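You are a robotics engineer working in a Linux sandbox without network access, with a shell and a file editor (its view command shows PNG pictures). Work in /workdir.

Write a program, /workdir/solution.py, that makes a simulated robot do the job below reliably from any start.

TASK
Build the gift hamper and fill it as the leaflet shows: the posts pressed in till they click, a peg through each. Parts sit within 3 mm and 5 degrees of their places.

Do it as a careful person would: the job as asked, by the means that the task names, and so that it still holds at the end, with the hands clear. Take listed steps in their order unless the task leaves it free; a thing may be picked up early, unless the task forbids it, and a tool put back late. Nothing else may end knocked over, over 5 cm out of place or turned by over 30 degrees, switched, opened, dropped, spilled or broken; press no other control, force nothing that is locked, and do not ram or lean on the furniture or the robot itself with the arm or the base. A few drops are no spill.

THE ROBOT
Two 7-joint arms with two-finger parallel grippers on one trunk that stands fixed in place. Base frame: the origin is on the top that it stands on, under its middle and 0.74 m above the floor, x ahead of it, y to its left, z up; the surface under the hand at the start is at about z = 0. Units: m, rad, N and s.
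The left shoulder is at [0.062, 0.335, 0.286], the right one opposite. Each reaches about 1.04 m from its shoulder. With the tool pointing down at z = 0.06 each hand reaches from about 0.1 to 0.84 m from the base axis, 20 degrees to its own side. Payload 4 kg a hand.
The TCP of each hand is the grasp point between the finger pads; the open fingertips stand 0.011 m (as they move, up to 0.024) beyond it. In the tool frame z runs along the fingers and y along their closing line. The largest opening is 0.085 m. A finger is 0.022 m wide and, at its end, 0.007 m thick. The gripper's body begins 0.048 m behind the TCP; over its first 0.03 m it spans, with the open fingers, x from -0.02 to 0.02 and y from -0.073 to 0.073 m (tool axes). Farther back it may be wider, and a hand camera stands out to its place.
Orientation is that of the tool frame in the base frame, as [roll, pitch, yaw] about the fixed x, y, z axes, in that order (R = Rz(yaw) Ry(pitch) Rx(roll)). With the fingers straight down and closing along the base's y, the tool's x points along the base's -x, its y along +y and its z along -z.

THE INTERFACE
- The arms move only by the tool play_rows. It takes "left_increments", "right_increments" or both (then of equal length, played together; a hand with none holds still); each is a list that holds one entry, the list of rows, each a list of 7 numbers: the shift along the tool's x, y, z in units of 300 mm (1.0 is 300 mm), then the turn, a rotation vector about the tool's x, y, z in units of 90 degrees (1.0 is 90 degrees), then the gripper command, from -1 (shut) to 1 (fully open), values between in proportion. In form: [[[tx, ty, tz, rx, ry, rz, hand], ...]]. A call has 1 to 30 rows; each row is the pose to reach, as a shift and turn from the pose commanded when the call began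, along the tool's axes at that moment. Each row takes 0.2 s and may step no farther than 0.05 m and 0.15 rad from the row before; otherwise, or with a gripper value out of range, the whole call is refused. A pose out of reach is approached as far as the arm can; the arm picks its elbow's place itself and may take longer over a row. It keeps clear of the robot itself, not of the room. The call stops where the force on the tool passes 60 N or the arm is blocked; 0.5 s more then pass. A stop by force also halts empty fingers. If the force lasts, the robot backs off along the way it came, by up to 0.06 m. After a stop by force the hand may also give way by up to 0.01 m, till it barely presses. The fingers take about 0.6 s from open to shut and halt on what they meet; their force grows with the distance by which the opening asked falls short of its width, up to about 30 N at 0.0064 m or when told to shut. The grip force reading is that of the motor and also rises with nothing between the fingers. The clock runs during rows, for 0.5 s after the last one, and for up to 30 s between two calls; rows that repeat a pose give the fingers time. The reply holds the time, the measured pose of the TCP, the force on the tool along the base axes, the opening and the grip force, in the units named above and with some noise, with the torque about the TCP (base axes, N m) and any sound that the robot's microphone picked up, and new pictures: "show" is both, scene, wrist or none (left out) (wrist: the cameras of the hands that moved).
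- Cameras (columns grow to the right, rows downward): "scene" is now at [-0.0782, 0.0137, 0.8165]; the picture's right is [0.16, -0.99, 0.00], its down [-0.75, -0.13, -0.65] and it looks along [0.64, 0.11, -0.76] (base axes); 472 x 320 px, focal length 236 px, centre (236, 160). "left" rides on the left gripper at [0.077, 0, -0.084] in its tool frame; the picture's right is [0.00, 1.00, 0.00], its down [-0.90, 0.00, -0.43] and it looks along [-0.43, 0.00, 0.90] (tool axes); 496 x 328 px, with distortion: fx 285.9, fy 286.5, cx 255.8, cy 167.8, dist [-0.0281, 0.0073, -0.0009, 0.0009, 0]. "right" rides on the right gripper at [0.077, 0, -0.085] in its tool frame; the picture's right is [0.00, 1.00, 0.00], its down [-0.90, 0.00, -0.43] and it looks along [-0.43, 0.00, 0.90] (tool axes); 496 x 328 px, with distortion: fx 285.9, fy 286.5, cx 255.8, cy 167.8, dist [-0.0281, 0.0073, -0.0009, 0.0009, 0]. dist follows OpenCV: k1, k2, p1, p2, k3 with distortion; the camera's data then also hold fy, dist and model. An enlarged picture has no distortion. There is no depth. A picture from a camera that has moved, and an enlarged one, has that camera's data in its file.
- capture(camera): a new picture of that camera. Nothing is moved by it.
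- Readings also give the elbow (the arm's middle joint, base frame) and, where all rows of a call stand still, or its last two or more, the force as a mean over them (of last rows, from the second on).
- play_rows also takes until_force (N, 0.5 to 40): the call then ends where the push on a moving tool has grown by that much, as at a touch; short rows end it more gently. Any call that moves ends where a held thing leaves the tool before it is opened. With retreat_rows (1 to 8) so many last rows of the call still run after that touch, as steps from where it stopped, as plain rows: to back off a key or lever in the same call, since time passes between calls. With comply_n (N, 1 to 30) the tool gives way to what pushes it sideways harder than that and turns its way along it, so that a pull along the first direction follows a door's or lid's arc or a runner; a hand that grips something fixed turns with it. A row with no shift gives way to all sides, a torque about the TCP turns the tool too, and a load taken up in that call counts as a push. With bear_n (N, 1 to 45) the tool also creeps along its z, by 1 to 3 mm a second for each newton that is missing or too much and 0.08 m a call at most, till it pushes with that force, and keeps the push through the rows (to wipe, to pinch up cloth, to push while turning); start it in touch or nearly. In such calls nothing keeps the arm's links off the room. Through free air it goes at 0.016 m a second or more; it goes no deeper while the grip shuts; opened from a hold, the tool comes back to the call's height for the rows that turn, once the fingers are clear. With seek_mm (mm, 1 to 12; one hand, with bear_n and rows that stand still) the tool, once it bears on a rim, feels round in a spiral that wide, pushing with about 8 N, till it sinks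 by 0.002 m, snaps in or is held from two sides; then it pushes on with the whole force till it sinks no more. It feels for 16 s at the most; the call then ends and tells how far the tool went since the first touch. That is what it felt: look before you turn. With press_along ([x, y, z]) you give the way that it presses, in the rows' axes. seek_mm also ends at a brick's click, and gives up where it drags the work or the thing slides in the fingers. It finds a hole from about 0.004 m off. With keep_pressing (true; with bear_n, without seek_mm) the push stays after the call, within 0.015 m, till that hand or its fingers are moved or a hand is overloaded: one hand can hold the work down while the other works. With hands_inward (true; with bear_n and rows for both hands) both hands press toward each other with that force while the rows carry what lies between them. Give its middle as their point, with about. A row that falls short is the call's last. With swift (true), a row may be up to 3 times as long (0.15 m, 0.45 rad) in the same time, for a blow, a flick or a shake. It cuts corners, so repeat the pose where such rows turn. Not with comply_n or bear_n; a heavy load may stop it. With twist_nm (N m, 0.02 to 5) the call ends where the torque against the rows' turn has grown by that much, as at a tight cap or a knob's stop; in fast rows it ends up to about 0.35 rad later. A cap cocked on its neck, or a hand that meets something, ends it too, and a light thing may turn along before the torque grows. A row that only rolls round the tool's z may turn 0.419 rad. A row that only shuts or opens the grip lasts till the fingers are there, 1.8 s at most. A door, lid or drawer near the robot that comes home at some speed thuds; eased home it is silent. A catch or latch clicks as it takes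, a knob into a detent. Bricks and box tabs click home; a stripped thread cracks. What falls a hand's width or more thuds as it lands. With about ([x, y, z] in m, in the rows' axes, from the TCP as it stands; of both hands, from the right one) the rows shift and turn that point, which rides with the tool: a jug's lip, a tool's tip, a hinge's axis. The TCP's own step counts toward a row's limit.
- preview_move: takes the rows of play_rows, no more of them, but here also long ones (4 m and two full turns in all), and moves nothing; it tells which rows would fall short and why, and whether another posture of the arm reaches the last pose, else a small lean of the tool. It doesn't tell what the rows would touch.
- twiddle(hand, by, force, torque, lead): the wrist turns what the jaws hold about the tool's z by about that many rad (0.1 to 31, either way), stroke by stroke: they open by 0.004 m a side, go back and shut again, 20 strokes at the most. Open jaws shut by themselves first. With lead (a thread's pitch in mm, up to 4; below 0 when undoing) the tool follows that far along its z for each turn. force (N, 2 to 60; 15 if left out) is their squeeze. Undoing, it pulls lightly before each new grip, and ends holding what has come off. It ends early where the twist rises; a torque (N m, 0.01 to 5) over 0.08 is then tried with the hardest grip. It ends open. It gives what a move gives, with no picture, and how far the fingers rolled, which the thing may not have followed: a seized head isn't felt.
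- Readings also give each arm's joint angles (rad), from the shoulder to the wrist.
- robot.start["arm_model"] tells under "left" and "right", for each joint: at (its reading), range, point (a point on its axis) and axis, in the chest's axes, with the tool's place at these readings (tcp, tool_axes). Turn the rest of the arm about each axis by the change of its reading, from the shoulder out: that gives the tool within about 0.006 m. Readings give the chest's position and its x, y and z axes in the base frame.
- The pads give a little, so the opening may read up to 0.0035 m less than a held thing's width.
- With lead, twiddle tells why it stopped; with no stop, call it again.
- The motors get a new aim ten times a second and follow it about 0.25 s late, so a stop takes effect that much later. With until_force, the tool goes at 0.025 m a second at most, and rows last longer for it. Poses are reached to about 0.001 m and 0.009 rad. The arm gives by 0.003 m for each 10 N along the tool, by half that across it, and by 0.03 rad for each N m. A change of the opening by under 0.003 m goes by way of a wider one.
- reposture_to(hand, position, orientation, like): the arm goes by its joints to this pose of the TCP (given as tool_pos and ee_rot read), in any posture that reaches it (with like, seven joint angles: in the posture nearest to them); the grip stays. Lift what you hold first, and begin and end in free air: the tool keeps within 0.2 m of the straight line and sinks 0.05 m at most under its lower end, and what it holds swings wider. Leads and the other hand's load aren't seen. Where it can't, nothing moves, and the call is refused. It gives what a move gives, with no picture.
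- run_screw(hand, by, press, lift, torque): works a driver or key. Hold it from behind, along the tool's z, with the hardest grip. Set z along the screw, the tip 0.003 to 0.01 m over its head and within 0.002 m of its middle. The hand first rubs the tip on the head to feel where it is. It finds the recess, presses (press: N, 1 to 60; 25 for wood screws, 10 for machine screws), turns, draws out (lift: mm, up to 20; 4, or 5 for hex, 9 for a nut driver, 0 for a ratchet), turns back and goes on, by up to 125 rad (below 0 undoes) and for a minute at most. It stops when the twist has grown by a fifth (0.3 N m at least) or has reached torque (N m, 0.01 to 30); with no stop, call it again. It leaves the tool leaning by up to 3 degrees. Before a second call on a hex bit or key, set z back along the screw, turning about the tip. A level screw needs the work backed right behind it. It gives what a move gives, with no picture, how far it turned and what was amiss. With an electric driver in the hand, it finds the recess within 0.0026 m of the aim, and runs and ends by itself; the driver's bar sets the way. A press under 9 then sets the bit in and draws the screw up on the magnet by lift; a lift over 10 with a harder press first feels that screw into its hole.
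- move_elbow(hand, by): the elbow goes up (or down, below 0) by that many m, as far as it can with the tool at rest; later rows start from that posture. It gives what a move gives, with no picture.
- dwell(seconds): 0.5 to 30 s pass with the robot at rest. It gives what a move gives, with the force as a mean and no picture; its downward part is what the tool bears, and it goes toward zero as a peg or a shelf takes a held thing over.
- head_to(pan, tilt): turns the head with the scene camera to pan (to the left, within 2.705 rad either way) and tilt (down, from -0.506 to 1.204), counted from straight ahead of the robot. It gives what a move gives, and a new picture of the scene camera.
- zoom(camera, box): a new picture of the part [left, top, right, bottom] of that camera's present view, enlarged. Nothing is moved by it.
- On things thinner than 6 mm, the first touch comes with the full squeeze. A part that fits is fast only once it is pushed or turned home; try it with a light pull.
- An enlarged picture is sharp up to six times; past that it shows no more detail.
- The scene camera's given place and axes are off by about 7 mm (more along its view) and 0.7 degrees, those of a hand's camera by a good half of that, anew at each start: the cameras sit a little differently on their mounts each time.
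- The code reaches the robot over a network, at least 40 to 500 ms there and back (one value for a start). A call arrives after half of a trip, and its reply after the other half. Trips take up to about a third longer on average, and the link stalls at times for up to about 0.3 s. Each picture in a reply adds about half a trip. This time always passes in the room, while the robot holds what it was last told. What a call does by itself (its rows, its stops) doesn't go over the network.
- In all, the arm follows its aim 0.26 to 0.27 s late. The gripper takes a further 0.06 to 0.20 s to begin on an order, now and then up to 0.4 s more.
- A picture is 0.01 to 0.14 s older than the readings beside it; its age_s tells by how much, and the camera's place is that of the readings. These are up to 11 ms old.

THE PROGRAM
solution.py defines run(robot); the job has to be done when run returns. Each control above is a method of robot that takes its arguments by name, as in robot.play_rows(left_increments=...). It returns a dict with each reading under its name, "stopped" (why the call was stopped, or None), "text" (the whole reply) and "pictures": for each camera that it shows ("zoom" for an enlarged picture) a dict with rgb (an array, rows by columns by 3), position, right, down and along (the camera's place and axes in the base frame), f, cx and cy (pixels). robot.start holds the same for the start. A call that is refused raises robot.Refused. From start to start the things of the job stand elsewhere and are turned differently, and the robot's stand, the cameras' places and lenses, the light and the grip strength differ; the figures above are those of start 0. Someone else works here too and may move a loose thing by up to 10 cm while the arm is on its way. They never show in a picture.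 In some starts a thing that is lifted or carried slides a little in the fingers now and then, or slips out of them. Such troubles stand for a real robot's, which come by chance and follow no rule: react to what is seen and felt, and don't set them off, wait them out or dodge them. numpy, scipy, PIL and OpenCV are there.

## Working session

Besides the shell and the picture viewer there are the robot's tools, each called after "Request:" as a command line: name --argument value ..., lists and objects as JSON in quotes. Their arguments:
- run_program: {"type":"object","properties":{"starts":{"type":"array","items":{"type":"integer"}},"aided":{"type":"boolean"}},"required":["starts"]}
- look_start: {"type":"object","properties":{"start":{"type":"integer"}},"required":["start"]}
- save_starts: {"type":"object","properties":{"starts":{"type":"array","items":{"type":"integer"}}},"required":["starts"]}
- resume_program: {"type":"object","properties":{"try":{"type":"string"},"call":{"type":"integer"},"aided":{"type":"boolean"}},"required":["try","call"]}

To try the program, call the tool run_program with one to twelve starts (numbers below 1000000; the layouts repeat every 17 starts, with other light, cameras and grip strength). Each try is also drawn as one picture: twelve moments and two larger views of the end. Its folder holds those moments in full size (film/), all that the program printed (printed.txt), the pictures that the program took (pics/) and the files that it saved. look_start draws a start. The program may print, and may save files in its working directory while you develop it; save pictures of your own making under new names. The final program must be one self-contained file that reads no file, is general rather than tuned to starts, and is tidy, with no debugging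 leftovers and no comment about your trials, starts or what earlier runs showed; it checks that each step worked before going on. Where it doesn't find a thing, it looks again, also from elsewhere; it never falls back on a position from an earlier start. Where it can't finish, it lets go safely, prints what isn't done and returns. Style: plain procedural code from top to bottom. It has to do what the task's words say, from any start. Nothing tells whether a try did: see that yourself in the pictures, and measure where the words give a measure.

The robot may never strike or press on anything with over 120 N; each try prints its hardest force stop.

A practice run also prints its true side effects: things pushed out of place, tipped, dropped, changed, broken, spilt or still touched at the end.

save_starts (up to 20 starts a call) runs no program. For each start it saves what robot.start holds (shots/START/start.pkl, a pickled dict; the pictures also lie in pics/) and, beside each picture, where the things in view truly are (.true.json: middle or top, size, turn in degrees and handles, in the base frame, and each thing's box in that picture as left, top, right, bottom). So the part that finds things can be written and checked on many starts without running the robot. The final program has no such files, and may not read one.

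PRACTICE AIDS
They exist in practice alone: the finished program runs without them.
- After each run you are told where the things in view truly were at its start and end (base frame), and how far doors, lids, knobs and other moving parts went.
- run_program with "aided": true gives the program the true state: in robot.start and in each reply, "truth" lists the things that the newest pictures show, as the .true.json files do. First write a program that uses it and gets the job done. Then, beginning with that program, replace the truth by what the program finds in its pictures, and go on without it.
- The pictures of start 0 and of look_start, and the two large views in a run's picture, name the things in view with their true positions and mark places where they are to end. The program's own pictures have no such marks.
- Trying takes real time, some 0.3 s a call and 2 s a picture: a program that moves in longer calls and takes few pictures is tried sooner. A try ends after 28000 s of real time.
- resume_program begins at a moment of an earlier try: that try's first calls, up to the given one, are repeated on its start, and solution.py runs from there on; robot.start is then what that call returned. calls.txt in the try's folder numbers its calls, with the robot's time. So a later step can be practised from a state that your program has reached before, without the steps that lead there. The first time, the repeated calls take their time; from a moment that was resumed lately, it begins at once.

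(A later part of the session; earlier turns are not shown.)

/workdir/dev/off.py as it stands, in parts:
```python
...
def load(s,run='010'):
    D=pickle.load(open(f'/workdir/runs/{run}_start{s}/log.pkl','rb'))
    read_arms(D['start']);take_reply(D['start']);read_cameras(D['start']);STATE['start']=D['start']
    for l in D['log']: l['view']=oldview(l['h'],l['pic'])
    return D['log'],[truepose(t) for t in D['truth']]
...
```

```bash
cd /workdir; export OMP_NUM_THREADS=1 OPENBLAS_NUM_THREADS=1; python3 dev/t32.py 022_start20{0,1,2,3,4,5,6,7,8,9}; python3 - <<'E'
import pickle
R=pickle.load(open('/tmp/thread2.pkl','rb'))
for run,k,h,ok,tries,end in R:
    print(run,k,h,ok,len(tries),end and ['%.1f'%e for e in end])
for run,k,h,ok,tries,end in R:
    if '205' in run:
        print(run,k)
        for t in tries: print('   x%.2f y%.2f yaw%.1f z%.2f %s Fz%.1f Ty%.2f Fx%.1f Fy%.1f Tz%.2f'%t)
E
```

```text
022_start200 98 left True 1 ['-0.7', '0.3', '-2.3', '-49.5']
022_start200 128 left True 4 ['1.2', '-0.7', '-0.0', '-21.0']
022_start200 382 left True 2 ['0.2', '-0.5', '2.0', '-32.1']
022_start200 418 left True 7 ['1.3', '0.3', '-1.4', '-31.3']
022_start201 173 right True 4 ['0.8', '-1.6', '0.3', '-49.9']
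022_start201 215 left False 14 None
022_start201 274 left True 3 ['1.1', '-0.0', '-0.9', '-48.1']
022_start201 449 left True 4 ['-0.3', '0.3', '1.0', '-32.0']
022_start201 491 left True 5 ['0.9', '0.4', '0.7', '-31.7']
022_start202 68 left True 2 ['0.7', '-0.1', '-0.9', '-49.7']
022_start202 100 left True 1 ['0.2', '-1.0', '-1.9', '-49.1']
022_start202 251 left True 1 ['0.0', '-0.2', '1.5', '-31.8']
022_start202 281 left True 1 ['0.1', '-0.8', '-5.2', '-32.1']
022_start203 60 left True 12 ['0.6', '-0.1', '-2.9', '-49.2']
022_start203 138 left True 3 ['-0.2', '-0.7', '-1.0', '-50.0']
022_start203 301 left True 6 ['0.0', '-0.1', '-2.1', '-31.9']
022_start203 348 left True 2 ['-0.2', '0.1', '6.5', '-31.6']
022_start204 69 left True 1 ['0.7', '-0.1', '-0.4', '-49.4']
022_start204 97 left True 1 ['0.2', '0.2', '-3.5', '-49.9']
022_start204 248 left True 6 ['-0.4', '0.0', '4.1', '-32.0']
022_start204 302 left True 1 ['0.1', '0.2', '2.5', '-31.5']
022_start205 59 left False 14 None
022_start205 130 left False 14 None
022_start205 192 left False 14 None
022_start205 250 left False 14 None
022_start205 317 left False 14 None
022_start206 98 left True 1 ['0.4', '-0.2', '-3.2', '-50.0']
022_start206 127 left True 4 ['-0.2', '-0.8', '-0.6', '-49.9']
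022_start206 279 left True 3 ['1.2', '-0.8', '-1.2', '-31.7']
022_start206 314 left True 8 ['-0.1', '-0.5', '3.4', '-31.8']
022_start207 60 left True 3 ['0.0', '0.3', '-0.7', '-50.0']
022_start207 100 left True 1 ['0.2', '-0.3', '0.0', '-50.0']
022_start207 238 left True 3 ['0.2', '0.1', '-0.4', '-31.9']
022_start207 272 left True 1 ['-0.2', '0.4', '-0.9', '-32.0']
022_start208 73 left True 5 ['0.3', '-0.6', '0.8', '-50.1']
022_start208 117 left True 4 ['0.5', '0.2', '0.1', '-49.3']
022_start208 268 left True 1 ['-0.4', '-0.0', '0.1', '-31.9']
022_start208 295 left True 1 ['-0.3', '-0.6', '-0.9', '-32.0']
022_start209 57 left True 3 ['0.2', '0.0', '-3.3', '-49.9']
022_start209 113 left True 1 ['0.4', '0.6', '-3.8', '-49.8']
022_start209 277 left True 1 ['0.6', '0.1', '-0.2', '-32.2']
022_start209 302 left True 6 ['0.1', '-1.1', '3.2', '-32.3']
022_start205 59
   x-1.21 y-0.44 yaw2.9 z-2.30 True Fz-1.1 Ty0.07 Fx0.5 Fy0.6 Tz-0.02
   x-0.52 y-0.02 yaw-5.1 z-1.60 True Fz0.3 Ty0.01 Fx-0.5 Fy0.1 Tz0.01
   x-0.30 y-0.72 yaw-4.1 z-1.60 True Fz1.0 Ty-0.01 Fx0.1 Fy0.3 Tz0.02
   x-0.91 y-0.23 yaw4.9 z-2.30 True Fz-0.8 Ty0.03 Fx-0.9 Fy0.6 Tz-0.01
   x-1.02 y-0.03 yaw-0.1 z-2.20 True Fz-0.6 Ty-0.01 Fx1.7 Fy0.3 Tz0.00
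   x-1.20 y-0.84 yaw-0.1 z-1.30 True Fz0.1 Ty-0.01 Fx0.3 Fy-0.2 Tz0.02
   x-0.42 y0.18 yaw1.9 z-1.80 True Fz0.4 Ty0.01 Fx-0.6 Fy-0.2 Tz-0.04
   x-0.89 y-1.33 yaw10.0 z-2.80 True Fz0.0 Ty0.03 Fx0.8 Fy-0.6 Tz0.00
   x-0.81 y-0.13 yaw4.8 z-2.10 True Fz0.1 Ty0.03 Fx0.6 Fy-0.3 Tz-0.03
   x-1.11 y-0.24 yaw2.9 z-2.50 True Fz0.0 Ty0.06 Fx-0.1 Fy-0.5 Tz0.02
   x-0.91 y-0.53 yaw2.8 z-2.00 True Fz-0.1 Ty0.05 Fx0.0 Fy-0.6 Tz0.02
   x-1.31 y-0.34 yaw4.8 z-1.70 True Fz1.4 Ty0.02 Fx0.9 Fy-0.3 Tz0.07
   x-0.41 y-0.22 yaw4.8 z-2.00 True Fz-0.2 Ty0.07 Fx0.2 Fy0.1 Tz-0.04
   x-0.72 y0.37 yaw4.9 z-2.00 True Fz0.5 Ty0.05 Fx0.4 Fy-1.4 Tz0.01
022_start205 130
   x0.72 y-0.05 yaw-0.1 z-0.40 True Fz0.7 Ty0.03 Fx-0.6 Fy-0.2 Tz0.01
   x0.12 y-0.16 yaw0.1 z-1.40 True Fz1.1 Ty0.03 Fx-0.6 Fy-0.2 Tz-0.04
   x-0.38 y0.03 yaw1.1 z-1.20 True Fz0.4 Ty0.01 Fx0.4 Fy0.0 Tz-0.01
   x-0.68 y-0.27 yaw2.1 z-1.60 True Fz0.3 Ty0.04 Fx-0.1 Fy-0.2 Tz0.00
   x-1.19 y0.62 yaw2.1 z-1.40 True Fz-0.4 Ty0.01 Fx1.5 Fy-0.1 Tz-0.03
   x-0.18 y-0.26 yaw0.8 z-1.70 True Fz-0.8 Ty0.01 Fx-0.6 Fy-0.1 Tz-0.03
   x-0.89 y0.42 yaw1.9 z-1.90 True Fz0.9 Ty0.03 Fx-0.5 Fy0.5 Tz-0.03
   x-0.88 y0.02 yaw0.9 z-1.90 True Fz0.9 Ty0.07 Fx-0.4 Fy-0.5 Tz-0.01
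   x-0.28 y-0.27 yaw1.9 z-1.60 True Fz-0.4 Ty0.00 Fx-0.6 Fy0.9 Tz0.01
   x-1.08 y-0.18 yaw1.2 z-2.20 True Fz-0.2 Ty0.03 Fx-0.1 Fy-0.1 Tz0.01
   x-1.18 y-0.08 yaw0.9 z-2.30 True Fz0.8 Ty0.03 Fx0.9 Fy-0.1 Tz0.00
   x-1.08 y-0.28 yaw0.2 z-2.00 True Fz-0.1 Ty0.00 Fx0.9 Fy1.4 Tz0.03
   x-1.16 y-0.98 yaw0.2 z-0.60 True Fz0.2 Ty0.00 Fx1.1 Fy-0.3 Tz-0.05
   x-1.27 y-0.49 yaw-6.8 z-0.40 True Fz-0.4 Ty-0.02 Fx0.3 Fy-0.3 Tz-0.02
022_start205 192
   x-0.41 y-0.27 yaw0.8 z-0.70 True Fz1.0 Ty0.03 Fx0.0 Fy-0.4 Tz0.00
   x0.60 y-0.55 yaw0.8 z-0.50 True Fz1.9 Ty0.03 Fx-0.6 Fy0.5 Tz-0.03
   x-0.53 y0.63 yaw0.8 z-0.70 True Fz0.6 Ty0.02 Fx-1.2 Fy0.4 Tz-0.05
   x0.88 y0.25 yaw0.8 z-0.50 True Fz0.9 Ty0.04 Fx-0.7 Fy0.8 Tz-0.04
   x0.79 y-0.05 yaw0.8 z-0.70 True Fz0.5 Ty0.08 Fx0.3 Fy0.1 Tz0.05
   x0.28 y0.34 yaw0.8 z-0.70 True Fz0.4 Ty0.03 Fx0.2 Fy-0.9 Tz0.03
   x0.29 y-0.36 yaw0.8 z-0.80 True Fz1.0 Ty0.02 Fx-0.3 Fy-0.6 Tz-0.01
   x-0.82 y0.02 yaw-8.2 z-1.30 True Fz0.5 Ty0.04 Fx-0.9 Fy0.3 Tz0.03
   x-1.11 y-0.49 yaw0.8 z-1.00 True Fz0.3 Ty0.07 Fx-0.4 Fy0.5 Tz0.05
   x0.18 y0.04 yaw-5.2 z-1.00 True Fz0.4 Ty0.03 Fx-0.4 Fy-0.9 Tz-0.02
   x-1.20 y-0.69 yaw-4.3 z-0.80 True Fz-0.3 Ty0.02 Fx0.1 Fy0.3 Tz-0.01
   x-1.03 y0.72 yaw-3.3 z-1.40 True Fz0.5 Ty0.06 Fx-0.7 Fy-0.6 Tz-0.03
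   x-0.82 y0.02 yaw-2.3 z-0.90 True Fz0.4 Ty0.01 Fx0.1 Fy-1.1 Tz0.01
   x-0.42 y0.23 yaw-6.0 z-0.70 True Fz0.3 Ty0.02 Fx-0.2 Fy0.5 Tz0.00
022_start205 250
   x-0.12 y-0.06 yaw1.0 z-0.90 True Fz-0.3 Ty-0.02 Fx-0.6 Fy0.5 Tz-0.01
   x-0.22 y0.04 yaw1.0 z-0.80 True Fz0.1 Ty0.02 Fx0.3 Fy-0.2 Tz-0.01
   x-0.42 y-0.16 yaw1.0 z-1.00 True Fz1.2 Ty0.03 Fx-0.5 Fy-0.4 Tz0.01
   x-0.23 y0.54 yaw1.4 z-0.50 True Fz-0.2 Ty-0.01 Fx-0.0 Fy0.3 Tz0.04
   x0.10 y-0.85 yaw1.0 z-1.10 True Fz0.2 Ty0.04 Fx1.0 Fy-0.7 Tz0.01
   x0.38 y-0.05 yaw1.0 z-1.00 True Fz0.3 Ty0.03 Fx0.4 Fy-0.4 Tz0.03
   x0.11 y-1.55 yaw1.1 z-0.60 True Fz-0.1 Ty0.03 Fx0.0 Fy0.0 Tz-0.01
   x1.09 y-0.54 yaw3.0 z-1.30 True Fz-0.2 Ty-0.01 Fx-0.2 Fy0.3 Tz-0.02
   x1.19 y-0.74 yaw-3.9 z-0.90 True Fz0.0 Ty0.04 Fx-0.1 Fy0.4 Tz-0.04
   x0.49 y-0.35 yaw1.1 z-0.60 True Fz0.1 Ty0.03 Fx-1.1 Fy-0.3 Tz-0.01
   x0.69 y-0.74 yaw1.1 z-0.60 True Fz0.2 Ty0.02 Fx-0.4 Fy1.3 Tz-0.02
   x0.48 y0.05 yaw1.0 z-1.10 True Fz-0.7 Ty0.02 Fx0.4 Fy0.2 Tz-0.02
   x0.10 y-1.35 yaw1.1 z-0.60 True Fz-0.9 Ty0.01 Fx0.5 Fy0.3 Tz-0.01
   x0.99 y-0.44 yaw0.0 z-0.60 True Fz-0.7 Ty-0.03 Fx1.3 Fy-0.8 Tz-0.01
022_start205 317
   x0.03 y-0.33 yaw2.0 z0.60 True Fz0.4 Ty-0.02 Fx1.1 Fy-0.5 Tz0.00
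   x-0.27 y0.26 yaw-0.1 z-1.10 True Fz0.4 Ty0.01 Fx-0.3 Fy-0.0 Tz0.00
   x0.33 y0.07 yaw-2.0 z-0.60 True Fz0.7 Ty0.01 Fx-0.6 Fy-0.7 Tz-0.01
   x-0.87 y0.05 yaw0.0 z-0.90 True Fz-0.8 Ty0.05 Fx1.1 Fy0.1 Tz0.00
   x-1.08 y0.35 yaw0.0 z-1.10 True Fz-0.4 Ty0.01 Fx-0.7 Fy0.1 Tz0.02
   x-0.47 y0.16 yaw-3.2 z-1.50 True Fz0.1 Ty0.02 Fx-1.1 Fy0.2 Tz0.02
   x0.02 y0.37 yaw-2.5 z-0.70 True Fz0.1 Ty0.00 Fx-0.3 Fy0.3 Tz0.03
   x-0.28 y0.36 yaw2.9 z-0.80 True Fz0.8 Ty0.02 Fx0.0 Fy-0.2 Tz0.01
   x0.64 y-0.62 yaw3.9 z-0.10 True Fz0.5 Ty-0.03 Fx1.2 Fy0.4 Tz0.02
   x-1.47 y-0.15 yaw-4.5 z-1.00 True Fz0.4 Ty0.01 Fx-1.3 Fy-0.6 Tz0.02
   x-1.27 y0.05 yaw-3.1 z-1.00 True Fz0.5 Ty0.04 Fx-0.8 Fy-0.1 Tz0.00
   x-0.78 y0.66 yaw-4.0 z-1.10 True Fz0.9 Ty0.04 Fx-0.1 Fy-0.2 Tz-0.02
   x-0.68 y0.76 yaw-2.1 z-1.30 True Fz-0.3 Ty0.02 Fx0.4 Fy0.3 Tz0.02
   x-1.57 y-0.06 yaw-2.1 z-1.20 True Fz0.1 Ty0.02 Fx0.0 Fy-0.3 Tz0.02
```

```bash
cd /workdir; sed -n 116,175p runs/022_start205/log.txt | cut -c1-200; sed -n 596,640p runs/022_start205/log.txt | cut -c1-200
```

```text
STEP 1 long divider call 69 cpu 39
 > choose long divider cpu 39
 > overview cpu 39
   #70 t=190 l n=11  [516.3  81.7 200. ] F [-0.3, 0.2, 0.8] T [0.0, 0.04, 0.0] o=85.0/0 j3=-0.25
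   #71 zoom left [4, 0, 496, 325]
  fit[27] hamper v[71] su=0.95 col=1.00 d=[-0.22  0.19 -0.14] [0.1 1.9 0.6] at [515.6 106.5  -0.1]
 > take long divider left cost=0.0 open=13 grasp=[ 0.  0. 39.] [   0.  3141.6    0. ] cpu 39
   #72 t=193 l n=1  [516.2  81.8 200. ] F [0.5, -0.2, 0.6] T [0.0, 0.01, -0.04] o=13.2/0 j3=-0.24
   #73 t=195 l n=7  [656.6 120.3 104.6] F [-0.4, 0.1, 0.5] T [0.0, -0.02, 0.0] o=13.2/0 j3=-0.23
   #74 zoom left [29, 4, 475, 299]
  fit[28] long divider v[74] su=0.93 col=0.93 d=[ 0.52  0.3  -0.  ] [-0.  0. -1.] at [655.9 121.8   5. ]
   #75 t=198 l n=4  [655.  121.5  70.3] F [0.3, -0.3, -0.2] T [-0.01, 0.02, -0.03] o=13.2/0 j3=-0.23
   #76 zoom left [4, 6, 490, 328]
  fit[29] long divider v[76] su=0.92 col=0.93 d=[ 0.14 -0.03  0.  ] [-0.   0.  -0.6] at [655.9 121.9   5. ]
   #77 t=200 l n=2  [655.8 121.5  70.2] F [-0.1, 0.5, -0.1] T [0.02, -0.02, -0.01] o=13.2/0 j3=-0.23
  lined up [ 0.42  0.11 -0.2 ] [-3.6 -0.   5.5]
   #78 t=203 l n=9 {'until_force': 5} [656.9 121.5  43.3] F [-0.5, -1.4, -0.2] T [0.04, -0.02, 0.01] o=13.2/0 j3=-0.23
   #79 t=204 l n=1  [656.6 121.6  43.9] F [0.4, 0.7, 0.2] T [0.03, 0.01, -0.04] o=3.9/33 j3=-0.23
   #80 t=207 l n=7  [655.4 121.1 103.1] F [0.1, 0.8, 0.2] T [-0.01, 0.02, 0.0] o=3.9/32 j3=-0.24
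   #81 zoom left [0, 0, 496, 328]
  fit[30] long divider v[81] su=0.91 col=0.87 d=[-0.2   0.05  0.1 ] [ 0.3  0.3 -0.3] at [655.2 121.4  63.9]
  fit[31] long divider v[81] su=0.93 col=0.87 d=[-0.32  0.05  1.06] [ 0.3  0.  -0.4] at [655.2 121.2  64.8]
  fit[32] long divider v[81] su=0.93 col=0.87 d=[-0.38  0.06  1.48] [ 0.1  0.1 -0.3] at [655.2 121.2  65.2]
 LOAD moved 0.2mm 1mrad [-0.2   0.05  0.1 ] [ 0.3  0.3 -0.3]
 > seat_part long divider cpu 40
 > aim_at_seat long divider cpu 40
   #82 t=210 l n=7  [506.2 108.8 152.8] F [-0.2, 0.1, -0.6] T [-0.02, -0.03, 0.02] o=3.9/32 j3=-0.23
   #83 zoom left [0, 0, 496, 328]
  fit[33] long divider v[83] su=0.94 col=0.80 d=[-0.29  0.04  0.03] [ 0.4  0.5 -0.5] at [506.9 109.  113.7]
  fit[34] long divider v[83] su=0.93 col=0.80 d=[-0.35  0.04  1.01] [ 0.2  0.  -0.7] at [506.9 108.9 114.7]
  fit[35] long divider v[83] su=0.93 col=0.80 d=[-0.41  0.05  1.48] [ 0.1  0.2 -0.7] at [506.8 108.8 115.2]
 LOAD moved 0.1mm 0mrad [-0.09 -0.01 -0.07] [ 0.1  0.1 -0.3]
   #84 t=213 l n=4  [507.3 107.  122. ] F [1.1, 0.1, -0.5] T [0.0, -0.01, 0.0] o=3.9/32 j3=-0.22
   #85 zoom left [0, 0, 496, 328]
  fit[36] long divider v[85] su=0.93 col=0.81 d=[-0.21  0.03  0.1 ] [ 0.3  0.4 -0.4] at [507.5 107.1  83.1]
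  fit[37] long divider v[85] su=0.93 col=0.81 d=[-0.31  0.04  1.06] [ 0.2  0.  -0.5] at [507.5 107.   84.1]
  fit[38] long divider v[85] su=0.93 col=0.81 d=[-0.37  0.04  1.41] [ 0.1  0.1 -0.5] at [507.5 107.   84.4]
 LOAD moved 0.1mm 0mrad [ 0.07 -0.01  0.07] [-0.1 -0.   0.1]
  fit[39] hamper v[71, 83, 85] su=0.94 col=1.00 d=[ 0.02 -0.11 -0.06] [-0.1  1.9 -0.1] at [515.7 106.5  -0.1]
  fit[40] deep tray v[71, 83, 85] su=0.94 col=0.90 d=[ 0.01  0.01 -0.01] [ 0.1  0.2 -0.2] at [515.4 106.7  10.9]
   #86 t=215 l n=2  [508.5 106.5 118.1] F [0.4, 0.2, -1.3] T [0.0, -0.02, -0.02] o=3.9/33 j3=-0.22
   #87 t=217 l n=2  [507.4 106.3 117.3] F [1.0, 0.2, -0.7] T [0.02, 0.03, 0.01] o=3.9/32 j3=-0.22
  lined up [ 0.34 -0.02  0.43] [-3.9  0.3  1.8]
 > thread long divider cpu 40
 > square_up long divider cpu 40
   #88 t=224 l n=29 {'until_force': 7} [508.1 104.9  99.6] F [-0.3, -0.6, -0.9] T [-0.1, 0.0, 0.0] o=3.9/32 j3=-0.22 stopped in row 29 (left hand): UF
   #89 t=225 l n=2  [507.2 105.4 102. ] F [0.5, -0.4, 0.0] T [0.01, 0.0, -0.01] o=3.9/32 j3=-0.22
   #90 t=226 l n=2  [515.6 106.4 101. ] F [-0.1, 0.7, -0.2] T [-0.04, -0.03, 0.01] o=3.9/33 j3=-0.23
   #91 t=228 l n=2  [515.6 106.3 100.8] F [-0.3, 1.0, 0.1] T [0.0, 0.0, 0.0] o=3.9/32 j3=-0.22
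   #92 t=229 l n=2  [515.5 107.5  99.8] F [0.4, 0.4, -0.6] T [0.0, 0.01, 0.01] o=3.9/32 j3=-0.22
  lined up [-0.32 -0.12  0.79] [ 0.  -0.1 -5.1]
   #93 t=233 l n=18 {'until_force': 1.5} [515.8 108.4  97.3] F [-0.6, -0.5, -1.1] T [-0.07, -0.05, -0.02] o=3.9/33 j3=-0.23 stopped in row 13 (left hand): UF
   #94 t=234 l n=2  [515.  106.9 100.3] F [-0.2, -0.1, -0.7] T [0.01, 0.01, -0.01] o=3.9/32 j3=-0.23
   #95 t=235 l n=2  [516.1 107.2 100. ] F [0.2, 0.2, -1.0] T [0.0, 0.02, 0.01] o=3.9/32 j3=-0.22
   #96 t=237 l n=2  [515.5 107.5 101.1] F [0.1, -0.3, -0.4] T [0.02, 0.01, -0.01] o=3.9/32 j3=-0.23
  lined up [ 0.11  0.07 -0.5 ] [ 1.  -0.1 -5.5]
   #97 t=241 l n=22 {'until_force': 1.5} [515.4 107.7  98. ] F [-0.1, 0.5, 0.3] T [-0.01, 0.04, 0.01] o=3.9/32 j3=-0.22 stopped in row 14 (left hand): UF
   #98 t=242 l n=2  [515.3 107.6 100.1] F [0.5, 0.6, 0.1] T [-0.01, -0.01, 0.01] o=3.9/32 j3=-0.23
   #99 t=243 l n=2  [516.1 107.6  99.8] F [-1.1, -0.4, 0.2] T [0.0, -0.01, 0.03] o=3.9/33 j3=-0.23
   #100 t=245 l n=2  [515.2 107.6 100.8] F [-0.6, -0.2, 0.2] T [0.01, 0.02, 0.01] o=3.9/32 j3=-0.23
  lined up [-0.04  0.49  0.59] [ 1.5 -2.1  0.1]
   #400 t=786 l n=18 {'until_force': 1.5} [514.3 109.4  93.9] F [0.2, 0.1, 0.9] T [-0.04, 0.0, -0.02] o=3.9/33 j3=-0.30 stopped in row 9 (left hand): UF
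   #401 t=788 l n=2  [514.1 110.3  95.9] F [0.1, -0.4, -0.6] T [-0.01, -0.01, -0.05] o=3.9/32 j3=-0.30
   #402 t=789 l n=2  [514.3 109.4  95.8] F [0.0, 1.2, 0.4] T [-0.02, -0.04, -0.01] o=3.9/32 j3=-0.30
  lined up [0.18 0.21 0.2 ] [ 1.4 -1.1  1.2]
   #403 t=792 l n=20 {'until_force': 1.5} [514.2 109.3  93.7] F [-0.3, -0.4, -0.3] T [-0.02, 0.0, 0.02] o=3.9/33 j3=-0.30 stopped in row 8 (left hand): UF
   #404 t=793 l n=2  [514.2 109.2  96. ] F [0.3, 0.0, -0.2] T [-0.01, 0.01, -0.01] o=3.9/32 j3=-0.30
  lined up [ 0.38 -0.14  0.02] [ 1.4 -1.1  1.5]
   #405 t=796 l n=21 {'until_force': 1.5} [515.  110.2  93.8] F [0.3, 0.0, 0.1] T [-0.02, 0.0, 0.02] o=3.9/33 j3=-0.30 stopped in row 9 (left hand): UF
   #406 t=798 l n=3  [514.3 110.  112.8] F [0.6, 0.1, 0.1] T [-0.01, 0.0, -0.04] o=3.9/33 j3=-0.31
 ! SETBACK in seat_part the long divider did not go in
 > recover cpu 45
 > put_aside cpu 45
 > set_down cpu 45
   #407 t=801 l n=10  [556.1 219.3 114.8] F [-0.1, -3.9, 1.8] T [-0.12, 0.02, -0.01] o=3.9/32 j3=-0.05
   #408 t=804 l n=9  [571.1 302.4  74.6] F [1.3, -1.4, 13.3] T [-0.09, -0.21, -0.02] o=3.9/33 j3=0.12
   #409 zoom left [0, 0, 496, 328]
  fit[73] long divider v[409] su=0.59 col=0.88 d=[-0.05  0.19 -0.05] [-1.3 -0.3 -2.9] at [573.6 303.   48.6]
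  fit[74] long divider v[409] su=0.63 col=0.88 d=[-0.82  0.06 -1.15] [-5.5 -0.  -5.4] at [574.4 303.1  47.5]
  fit[75] long divider v[409] su=0.86 col=0.90 d=[ -1.17   0.02 -13.85] [-3.8 -0.2 -4.1] at [575.  303.2  34.8]
 LOAD moved 13.9mm 6mrad [ -1.17   0.02 -13.85] [-3.8 -0.2 -4.1]
   #410 t=806 l n=3  [569.3 302.   58.4] F [-0.7, 1.4, 26.8] T [0.02, -0.16, 0.02] o=3.9/33 j3=0.11
   #411 t=808 l n=11 {'until_force': 3} [569.3 302.6  58.5] F [0.5, -0.3, 1.1] T [0.02, -0.04, 0.03] o=3.9/32 j3=0.11 stopped in row 3 (left hand): UF
 > let_go cpu 45
   #412 t=809 l n=1  [569.1 301.7  58. ] F [0.6, 0.6, 0.2] T [0.01, -0.02, -0.01] o=8.1/0 j3=0.11
   #413 t=811 l n=4  [569.2 301.  118.5] F [0.3, 0.1, -0.2] T [0.0, -0.02, -0.02] o=8.1/0 j3=0.13
  missing before []
 > survey cpu 45
   #414 t=815 l n=13  [502.5 603.  339.7] F [0.4, -0.3, 0.4] T [-0.05, -0.02, 0.01] o=8.1/0 j3=0.14
   #415 t=819 r n=17  [579.1  -1.4 340.8] F [-0.6, -0.6, -0.5] T [-0.02, -0.01, 0.03] o=85.0/0 j3=-0.01
   #416 zoom right [0, 0, 496, 328]
   #417 t=823 r n=10  [ 581.5 -276.9  337.1] F [-0.5, 0.1, -0.2] T [0.0, 0.02, 0.0] o=85.0/0 j3=-0.01
   #418 zoom right [0, 0, 496, 328]
   #419 t=826 r n=7  [ 497.  -448.2  342.1] F [1.2, -0.6, 0.1] T [0.01, 0.0, -0.02] o=85.0/0 j3=0.10
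   #420 t=828 l n=5  [580.9 517.8 341.5] F [0.4, 0.4, -0.3] T [0.0, 0.02, -0.01] o=8.1/0 j3=0.09
   #421 t=830 l n=1  [580.7 518.2 341.4] F [-0.4, -0.1, -0.1] T [-0.02, 0.01, 0.01] o=85.0/0 j3=0.09
   #422 zoom left [0, 0, 496, 328]
   #423 t=833 l n=9  [577.4 260.3 338.6] F [0.5, 0.3, -0.4] T [-0.02, 0.02, -0.01] o=85.0/0 j3=0.02
   #424 zoom left [0, 0, 496, 328]
 > hunt long divider cpu 65
 LOCATE[0] long divider v[416, 418, 422, 424] merit=0.097 middle [552.3 177.4  98.6] z-row [-0.73 -0.39  0.56]
 > look_round cpu 76
   #425 t=866 l n=5  [524.7 189.2 251.3] F [0.4, -0.6, 1.0] T [0.01, 0.0, -0.01] o=85.0/0 j3=-0.09
   #426 zoom left [0, 0, 496, 328]
   #427 t=870 l n=14  [529.6 148.  249.3] F [0.2, 0.3, 0.1] T [0.02, 0.0, 0.01] o=85.0/0 j3=-0.38
```

```bash
cd /workdir; for r in 200 201 202 203 204 205 206 207 208 209; do echo $r; grep -A1 "> square_up" runs/022_start$r/log.txt | grep "#" | cut -c1-150; done; sed -n 236,266p runs/022_start205/log.txt | cut -c1-170; ls runs/022_start205/pics | sed -n 1,60p | tr '\n' ' '
```

```text
200
   #133 t=242 l n=28 {'until_force': 7} [531.6 116.3 107.5] F [-1.2, 0.1, 1.3] T [-0.05, -0.03, 0.0] o=3.9/38 j3=0.34 stopped in row 20 (left hand): U
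   #172 t=311 l n=28 {'until_force': 7} [557.9 111.2 108.7] F [0.7, -0.1, -0.2] T [0.02, -0.04, -0.01] o=4.1/37 j3=0.10 stopped in row 19 (left hand):
   #508 t=872 l n=28 {'until_force': 7} [541.8  85.6 142.3] F [0.0, -0.3, 0.2] T [0.0, 0.03, 0.0] o=4.1/36 j3=0.22 stopped in row 16 (left hand): UF
   #553 t=944 l n=28 {'until_force': 7} [529.4 135.7 144. ] F [-0.6, 0.3, 1.2] T [0.04, 0.06, -0.01] o=4.2/37 j3=0.25 stopped in row 18 (left hand): U
201
   #254 t=656 r n=29 {'until_force': 7} [508.5 127.3 109.2] F [0.0, 0.4, 1.1] T [0.03, 0.09, -0.02] o=3.8/23 j3=0.26 stopped in row 19 (right hand): U
   #305 t=771 l n=28 {'until_force': 7} [520.8 154.2 107.8] F [-0.1, 0.3, 0.4] T [0.01, -0.03, -0.01] o=3.8/23 j3=-0.30 stopped in row 17 (left hand):
   #366 t=880 l n=28 {'until_force': 7} [519.  154.  108.1] F [0.0, 0.3, 0.9] T [0.01, -0.01, -0.01] o=3.8/23 j3=-0.31 stopped in row 17 (left hand): 
   #596 t=1358 l n=28 {'until_force': 7} [543.9 136.  142.4] F [-1.1, -0.8, 0.9] T [0.06, 0.02, 0.0] o=3.6/23 j3=-0.37 stopped in row 19 (left hand): 
   #647 t=1467 l n=28 {'until_force': 7} [492.5 140.9 142.3] F [-0.4, 0.9, 0.8] T [-0.02, -0.04, -0.02] o=3.8/23 j3=-0.22 stopped in row 19 (left hand
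202
   #97 t=204 l n=29 {'until_force': 7} [563.5 130.4 107.8] F [0.3, 0.5, 0.0] T [-0.04, -0.02, 0.0] o=4.0/36 j3=-0.36 stopped in row 19 (left hand): UF
   #138 t=271 l n=28 {'until_force': 7} [586.2 121.9 109.1] F [-0.3, 0.1, 0.6] T [-0.01, 0.04, 0.01] o=4.0/36 j3=0.00 stopped in row 17 (left hand): U
   #344 t=601 l n=28 {'until_force': 7} [567.4  98.8 143.3] F [-0.3, -1.0, 1.7] T [-0.01, 0.05, -0.02] o=3.9/35 j3=0.06 stopped in row 17 (left hand):
   #383 t=664 l n=28 {'until_force': 7} [564.4 150.7 143.5] F [-0.1, -0.1, 0.5] T [0.03, 0.01, -0.02] o=4.2/36 j3=0.04 stopped in row 18 (left hand): 
203
   #89 t=190 l n=28 {'until_force': 7} [524.5 162.4 108.2] F [0.0, -0.2, 0.9] T [0.01, 0.01, -0.02] o=4.1/27 j3=-0.42 stopped in row 19 (left hand): U
   #176 t=322 l n=28 {'until_force': 7} [547.5 148.8 109.6] F [0.0, -0.5, 1.3] T [0.02, 0.07, -0.04] o=3.9/26 j3=-0.05 stopped in row 18 (left hand): 
   #394 t=674 l n=28 {'until_force': 7} [525.1 129.  142.6] F [-0.3, 0.9, 0.6] T [0.03, -0.05, -0.01] o=4.0/26 j3=-0.03 stopped in row 18 (left hand):
   #450 t=765 l n=28 {'until_force': 7} [535.3 178.  141.5] F [0.0, 0.3, -0.3] T [0.01, 0.04, -0.01] o=4.0/26 j3=-0.04 stopped in row 17 (left hand): 
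204
   #98 t=213 l n=29 {'until_force': 7} [504.5 124.1 109.4] F [-1.1, 0.4, 1.7] T [-0.13, 0.0, -0.03] o=3.9/36 j3=0.34 stopped in row 18 (left hand): UF
   #135 t=284 l n=29 {'until_force': 7} [530.3 122.1 108.7] F [-0.4, -0.3, 0.6] T [0.03, 0.01, -0.03] o=3.9/36 j3=0.07 stopped in row 16 (left hand): 
   #341 t=659 l n=28 {'until_force': 7} [516.6  94.9 140.1] F [-0.2, 0.8, 0.9] T [-0.01, 0.05, -0.05] o=4.0/36 j3=0.00 stopped in row 17 (left hand): 
   #404 t=765 l n=28 {'until_force': 7} [504.5 146.1 142.7] F [0.4, -0.4, 1.4] T [0.01, -0.04, 0.01] o=4.1/36 j3=0.16 stopped in row 18 (left hand): U
205
   #88 t=224 l n=29 {'until_force': 7} [508.1 104.9  99.6] F [-0.3, -0.6, -0.9] T [-0.1, 0.0, 0.0] o=3.9/32 j3=-0.22 stopped in row 29 (left hand): UF
   #161 t=361 l n=29 {'until_force': 7} [508.2 105.9  98.1] F [0.0, -1.1, 0.3] T [-0.04, -0.01, 0.01] o=3.9/32 j3=-0.25 stopped in row 20 (left hand):
   #225 t=480 l n=29 {'until_force': 7} [506.2 107.1  97.3] F [0.8, -2.6, 0.9] T [-0.19, 0.0, -0.04] o=3.9/32 j3=-0.27 stopped in row 21 (left hand): 
   #285 t=588 l n=29 {'until_force': 7} [506.2 107.9  96.2] F [0.3, -0.6, -0.3] T [-0.01, -0.02, -0.02] o=3.9/33 j3=-0.28 stopped in row 20 (left hand
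   #354 t=705 l n=29 {'until_force': 7} [507.5 108.1  95. ] F [-0.3, -1.9, 0.7] T [0.0, -0.01, 0.01] o=3.9/32 j3=-0.30 stopped in row 19 (left hand): 
206
   #137 t=290 l n=28 {'until_force': 7} [558.1 113.1 109.5] F [0.7, 0.1, 0.6] T [-0.01, -0.01, -0.01] o=3.8/25 j3=0.30 stopped in row 18 (left hand): 
   #175 t=365 l n=28 {'until_force': 7} [583.1 103.4 108.8] F [-0.2, 0.1, 1.1] T [-0.01, -0.01, 0.02] o=3.9/25 j3=0.02 stopped in row 19 (left hand): 
   #382 t=744 l n=28 {'until_force': 7} [562.9  78.9 140.6] F [0.1, -0.7, 0.4] T [-0.04, 0.01, -0.03] o=4.1/25 j3=-0.02 stopped in row 18 (left hand):
   #426 t=827 l n=28 {'until_force': 7} [560.2 128.7 142.5] F [0.1, 0.0, -0.7] T [0.01, -0.04, -0.02] o=4.0/25 j3=0.15 stopped in row 20 (left hand): 
207
   #89 t=215 l n=28 {'until_force': 7} [528.4 113.4 109.5] F [-0.1, -0.3, 0.1] T [-0.04, -0.01, -0.01] o=3.9/39 j3=0.23 stopped in row 17 (left hand):
   #138 t=313 l n=29 {'until_force': 7} [554.  107.6 109.8] F [-1.0, 0.2, 1.3] T [-0.01, 0.1, -0.05] o=4.3/39 j3=0.08 stopped in row 18 (left hand): U
   #331 t=697 l n=28 {'until_force': 7} [534.5  82.3 141.9] F [-0.4, -0.3, 0.6] T [0.0, 0.07, -0.01] o=4.2/39 j3=0.06 stopped in row 19 (left hand): U
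   #374 t=781 l n=28 {'until_force': 7} [531.1 131.7 142.8] F [0.5, 0.1, -0.3] T [0.01, 0.02, -0.03] o=4.1/39 j3=0.25 stopped in row 16 (left hand): U
208
   #108 t=240 l n=29 {'until_force': 7} [525.5 119.4 108.5] F [-0.4, 0.3, 1.1] T [0.0, 0.1, 0.01] o=4.1/33 j3=0.05 stopped in row 19 (left hand): UF
   #161 t=336 l n=28 {'until_force': 7} [531.4 142.  107.7] F [0.0, -0.1, 0.8] T [-0.01, 0.02, 0.0] o=4.0/32 j3=-0.34 stopped in row 15 (left hand): U
   #367 t=708 l n=28 {'until_force': 7} [558.3 131.2 142.5] F [-0.9, -0.1, 0.2] T [0.0, 0.0, 0.0] o=4.1/32 j3=-0.31 stopped in row 18 (left hand): UF
   #403 t=779 l n=28 {'until_force': 7} [506.2 128.9 141.4] F [0.2, -0.5, 0.6] T [0.01, 0.0, -0.01] o=3.9/32 j3=-0.33 stopped in row 17 (left hand): U
209
   #86 t=181 l n=28 {'until_force': 7} [509.1 123.7 109.5] F [-0.7, -0.1, 0.3] T [0.0, 0.04, 0.03] o=4.2/16 j3=0.33 stopped in row 17 (left hand): UF
   #162 t=319 l n=28 {'until_force': 7} [498.2 120.  109.4] F [0.2, 0.7, 1.0] T [0.04, 0.05, 0.04] o=4.0/16 j3=-0.02 stopped in row 16 (left hand): UF
   #392 t=704 l n=28 {'until_force': 7} [509.5  88.9 142. ] F [-0.7, 0.5, 1.2] T [0.04, -0.02, 0.03] o=4.0/16 j3=0.00 stopped in row 16 (left hand): U
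   #426 t=764 l n=28 {'until_force': 7} [519.4 139.3 142. ] F [0.5, 0.5, 0.9] T [0.01, 0.01, -0.01] o=4.0/16 j3=-0.03 stopped in row 18 (left hand): U
   #150 t=339 l n=2  [516.  108.3 100.9] F [-0.5, -0.4, -0.3] T [0.04, -0.03, 0.01] o=3.9/32 j3=-0.23
   #151 t=341 l n=2  [515.1 107.9 100.1] F [0.5, -0.6, -0.3] T [0.04, -0.04, -0.04] o=3.9/32 j3=-0.24
  lined up [0.12 0.15 0.5 ] [-3.3 -3.1  3.7]
   #152 t=345 l n=19 {'until_force': 1.5} [515.  107.9  97.6] F [1.4, -0.4, 0.5] T [-0.05, -0.04, 0.01] o=3.9/32 j3=-0.24 stopped in row 15 (left hand): UF
   #153 t=346 l n=3  [513.8 107.8 124.3] F [-0.3, 0.3, 0.6] T [0.03, 0.0, 0.02] o=3.9/32 j3=-0.25
 > aim_at_seat long divider cpu 41
   #154 t=348 l n=2  [507.1 106.4 144.5] F [0.4, 0.2, -1.0] T [-0.01, 0.0, 0.0] o=3.9/32 j3=-0.25
   #155 zoom left [0, 0, 496, 328]
  fit[41] long divider v[155] su=0.88 col=0.81 d=[0.03 0.08 0.01] [-0.3  0.2 -0. ] at [507.2 106.1 114.5]
  fit[42] long divider v[155] su=0.89 col=0.81 d=[-1.05  0.08  0.  ] [-0.7  0.  -0. ] at [507.3 105.  114.5]
  fit[43] long divider v[155] su=0.89 col=0.81 d=[-1.06  0.07  0.01] [-0.7  0.1 -0.1] at [507.3 105.  114.5]
 LOAD moved 0.1mm 0mrad [0.03 0.08 0.01] [-0.3  0.2 -0. ]
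   #156 t=350 l n=4  [506.2 106.6 112.3] F [0.1, 0.1, -0.6] T [0.02, -0.02, 0.01] o=3.9/32 j3=-0.24
   #157 zoom left [0, 0, 496, 328]
  fit[44] long divider v[157] su=0.89 col=0.83 d=[-0.02  0.06  0.01] [-0.7  0.1  0.7] at [506.3 106.3  82.7]
  fit[45] long divider v[157] su=0.88 col=0.83 d=[-1.04  0.06  0.09] [-1.3  0.   0.9] at [506.4 105.3  82.8]
  fit[46] long divider v[157] su=0.88 col=0.83 d=[-1.06  0.06  0.36] [-1.4  0.1  0.8] at [506.4 105.3  83. ]
 LOAD moved 0.1mm 1mrad [-0.05 -0.02  0.  ] [-0.4 -0.   0.7]
  fit[47] hamper v[71, 155, 157] su=0.90 col=1.00 d=[ 0.22  0.29 -0.18] [-0.6  3.3  1. ] at [515.4 106.7  -0.2]
  fit[48] deep tray v[71, 155, 157] su=0.90 col=0.90 d=[ 0.06  0.02 -0.02] [ 0.2  0.1 -0.3] at [515.  107.   10.8]
   #158 t=353 l n=2  [508.1 106.9 108.7] F [-0.8, -2.0, 1.2] T [-0.03, -0.01, 0.02] o=3.9/32 j3=-0.24
   #159 t=354 l n=2  [508.2 107.4 108.6] F [0.3, -3.0, 1.2] T [-0.07, -0.01, 0.0] o=3.9/32 j3=-0.24
   #160 t=356 l n=2  [507.7 107.4 108.5] F [0.6, -4.3, 1.0] T [-0.05, -0.05, -0.07] o=3.9/32 j3=-0.24
  lined up [ 0.07 -0.57 -0.03] [-0.9  4.7  0. ]
 > thread long divider cpu 42
 > square_up long divider cpu 42
   #161 t=361 l n=29 {'until_force': 7} [508.2 105.9  98.1] F [0.0, -1.1, 0.3] T [-0.04, -0.01, 0.01] o=3.9/32 j3=-0.25 stopped in row 20 (left hand): UF
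   #162 t=362 l n=2  [508.2 106.1 100.2] F [0.5, 0.0, -1.0] T [0.01, -0.01, -0.02] o=3.9/33 j3=-0.25
   #163 t=364 l n=2  [513.7 107.   99.6] F [-0.5, -2.7, 1.5] T [-0.07, 0.06, 0.08] o=3.9/32 j3=-0.25
   #164 t=365 l n=2  [515.8 109.3  98. ] F [0.2, 0.1, -1.0] T [0.03, 0.0, -0.05] o=3.9/33 j3=-0.26
   #165 t=366 l n=2  [514.8 108.   99.1] F [-0.8, -0.6, -0.5] T [0.02, 0.0, -0.01] o=3.9/32 j3=-0.25
000_left.json 000_left.png 000_right.json 000_right.png 000_scene.json 000_scene.png 006_zoom.json 006_zoom.png 009_zoom.json 009_zoom.png 011_zoom.json 011_zoom.png 014_zoom.json 014_zoom.png 019_zoom.json 019_zoom.png 023_zoom.json 023_zoom.png 026_zoom.json 026_zoom.png 028_zoom.json 028_zoom.png 034_zoom.json 034_zoom.png 036_zoom.json 036_zoom.png 041_zoom.json 041_zoom.png 043_zoom.json 043_zoom.png 050_zoom.json 050_zoom.png 053_zoom.json 053_zoom.png 056_zoom.json 056_zoom.png 062_zoom.json 062_zoom.png 064_zoom.json 064_zoom.png 066_zoom.json 066_zoom.png 076_zoom.json 076_zoom.png 082_zoom.json 082_zoom.png 085_zoom.json 085_zoom.png 088_zoom.json 088_zoom.png 090_zoom.json 090_zoom.png 094_zoom.json 094_zoom.png 096_zoom.json 096_zoom.png 102_zoom.json 102_zoom.png 104_zoom.json 104_zoom.png 
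```

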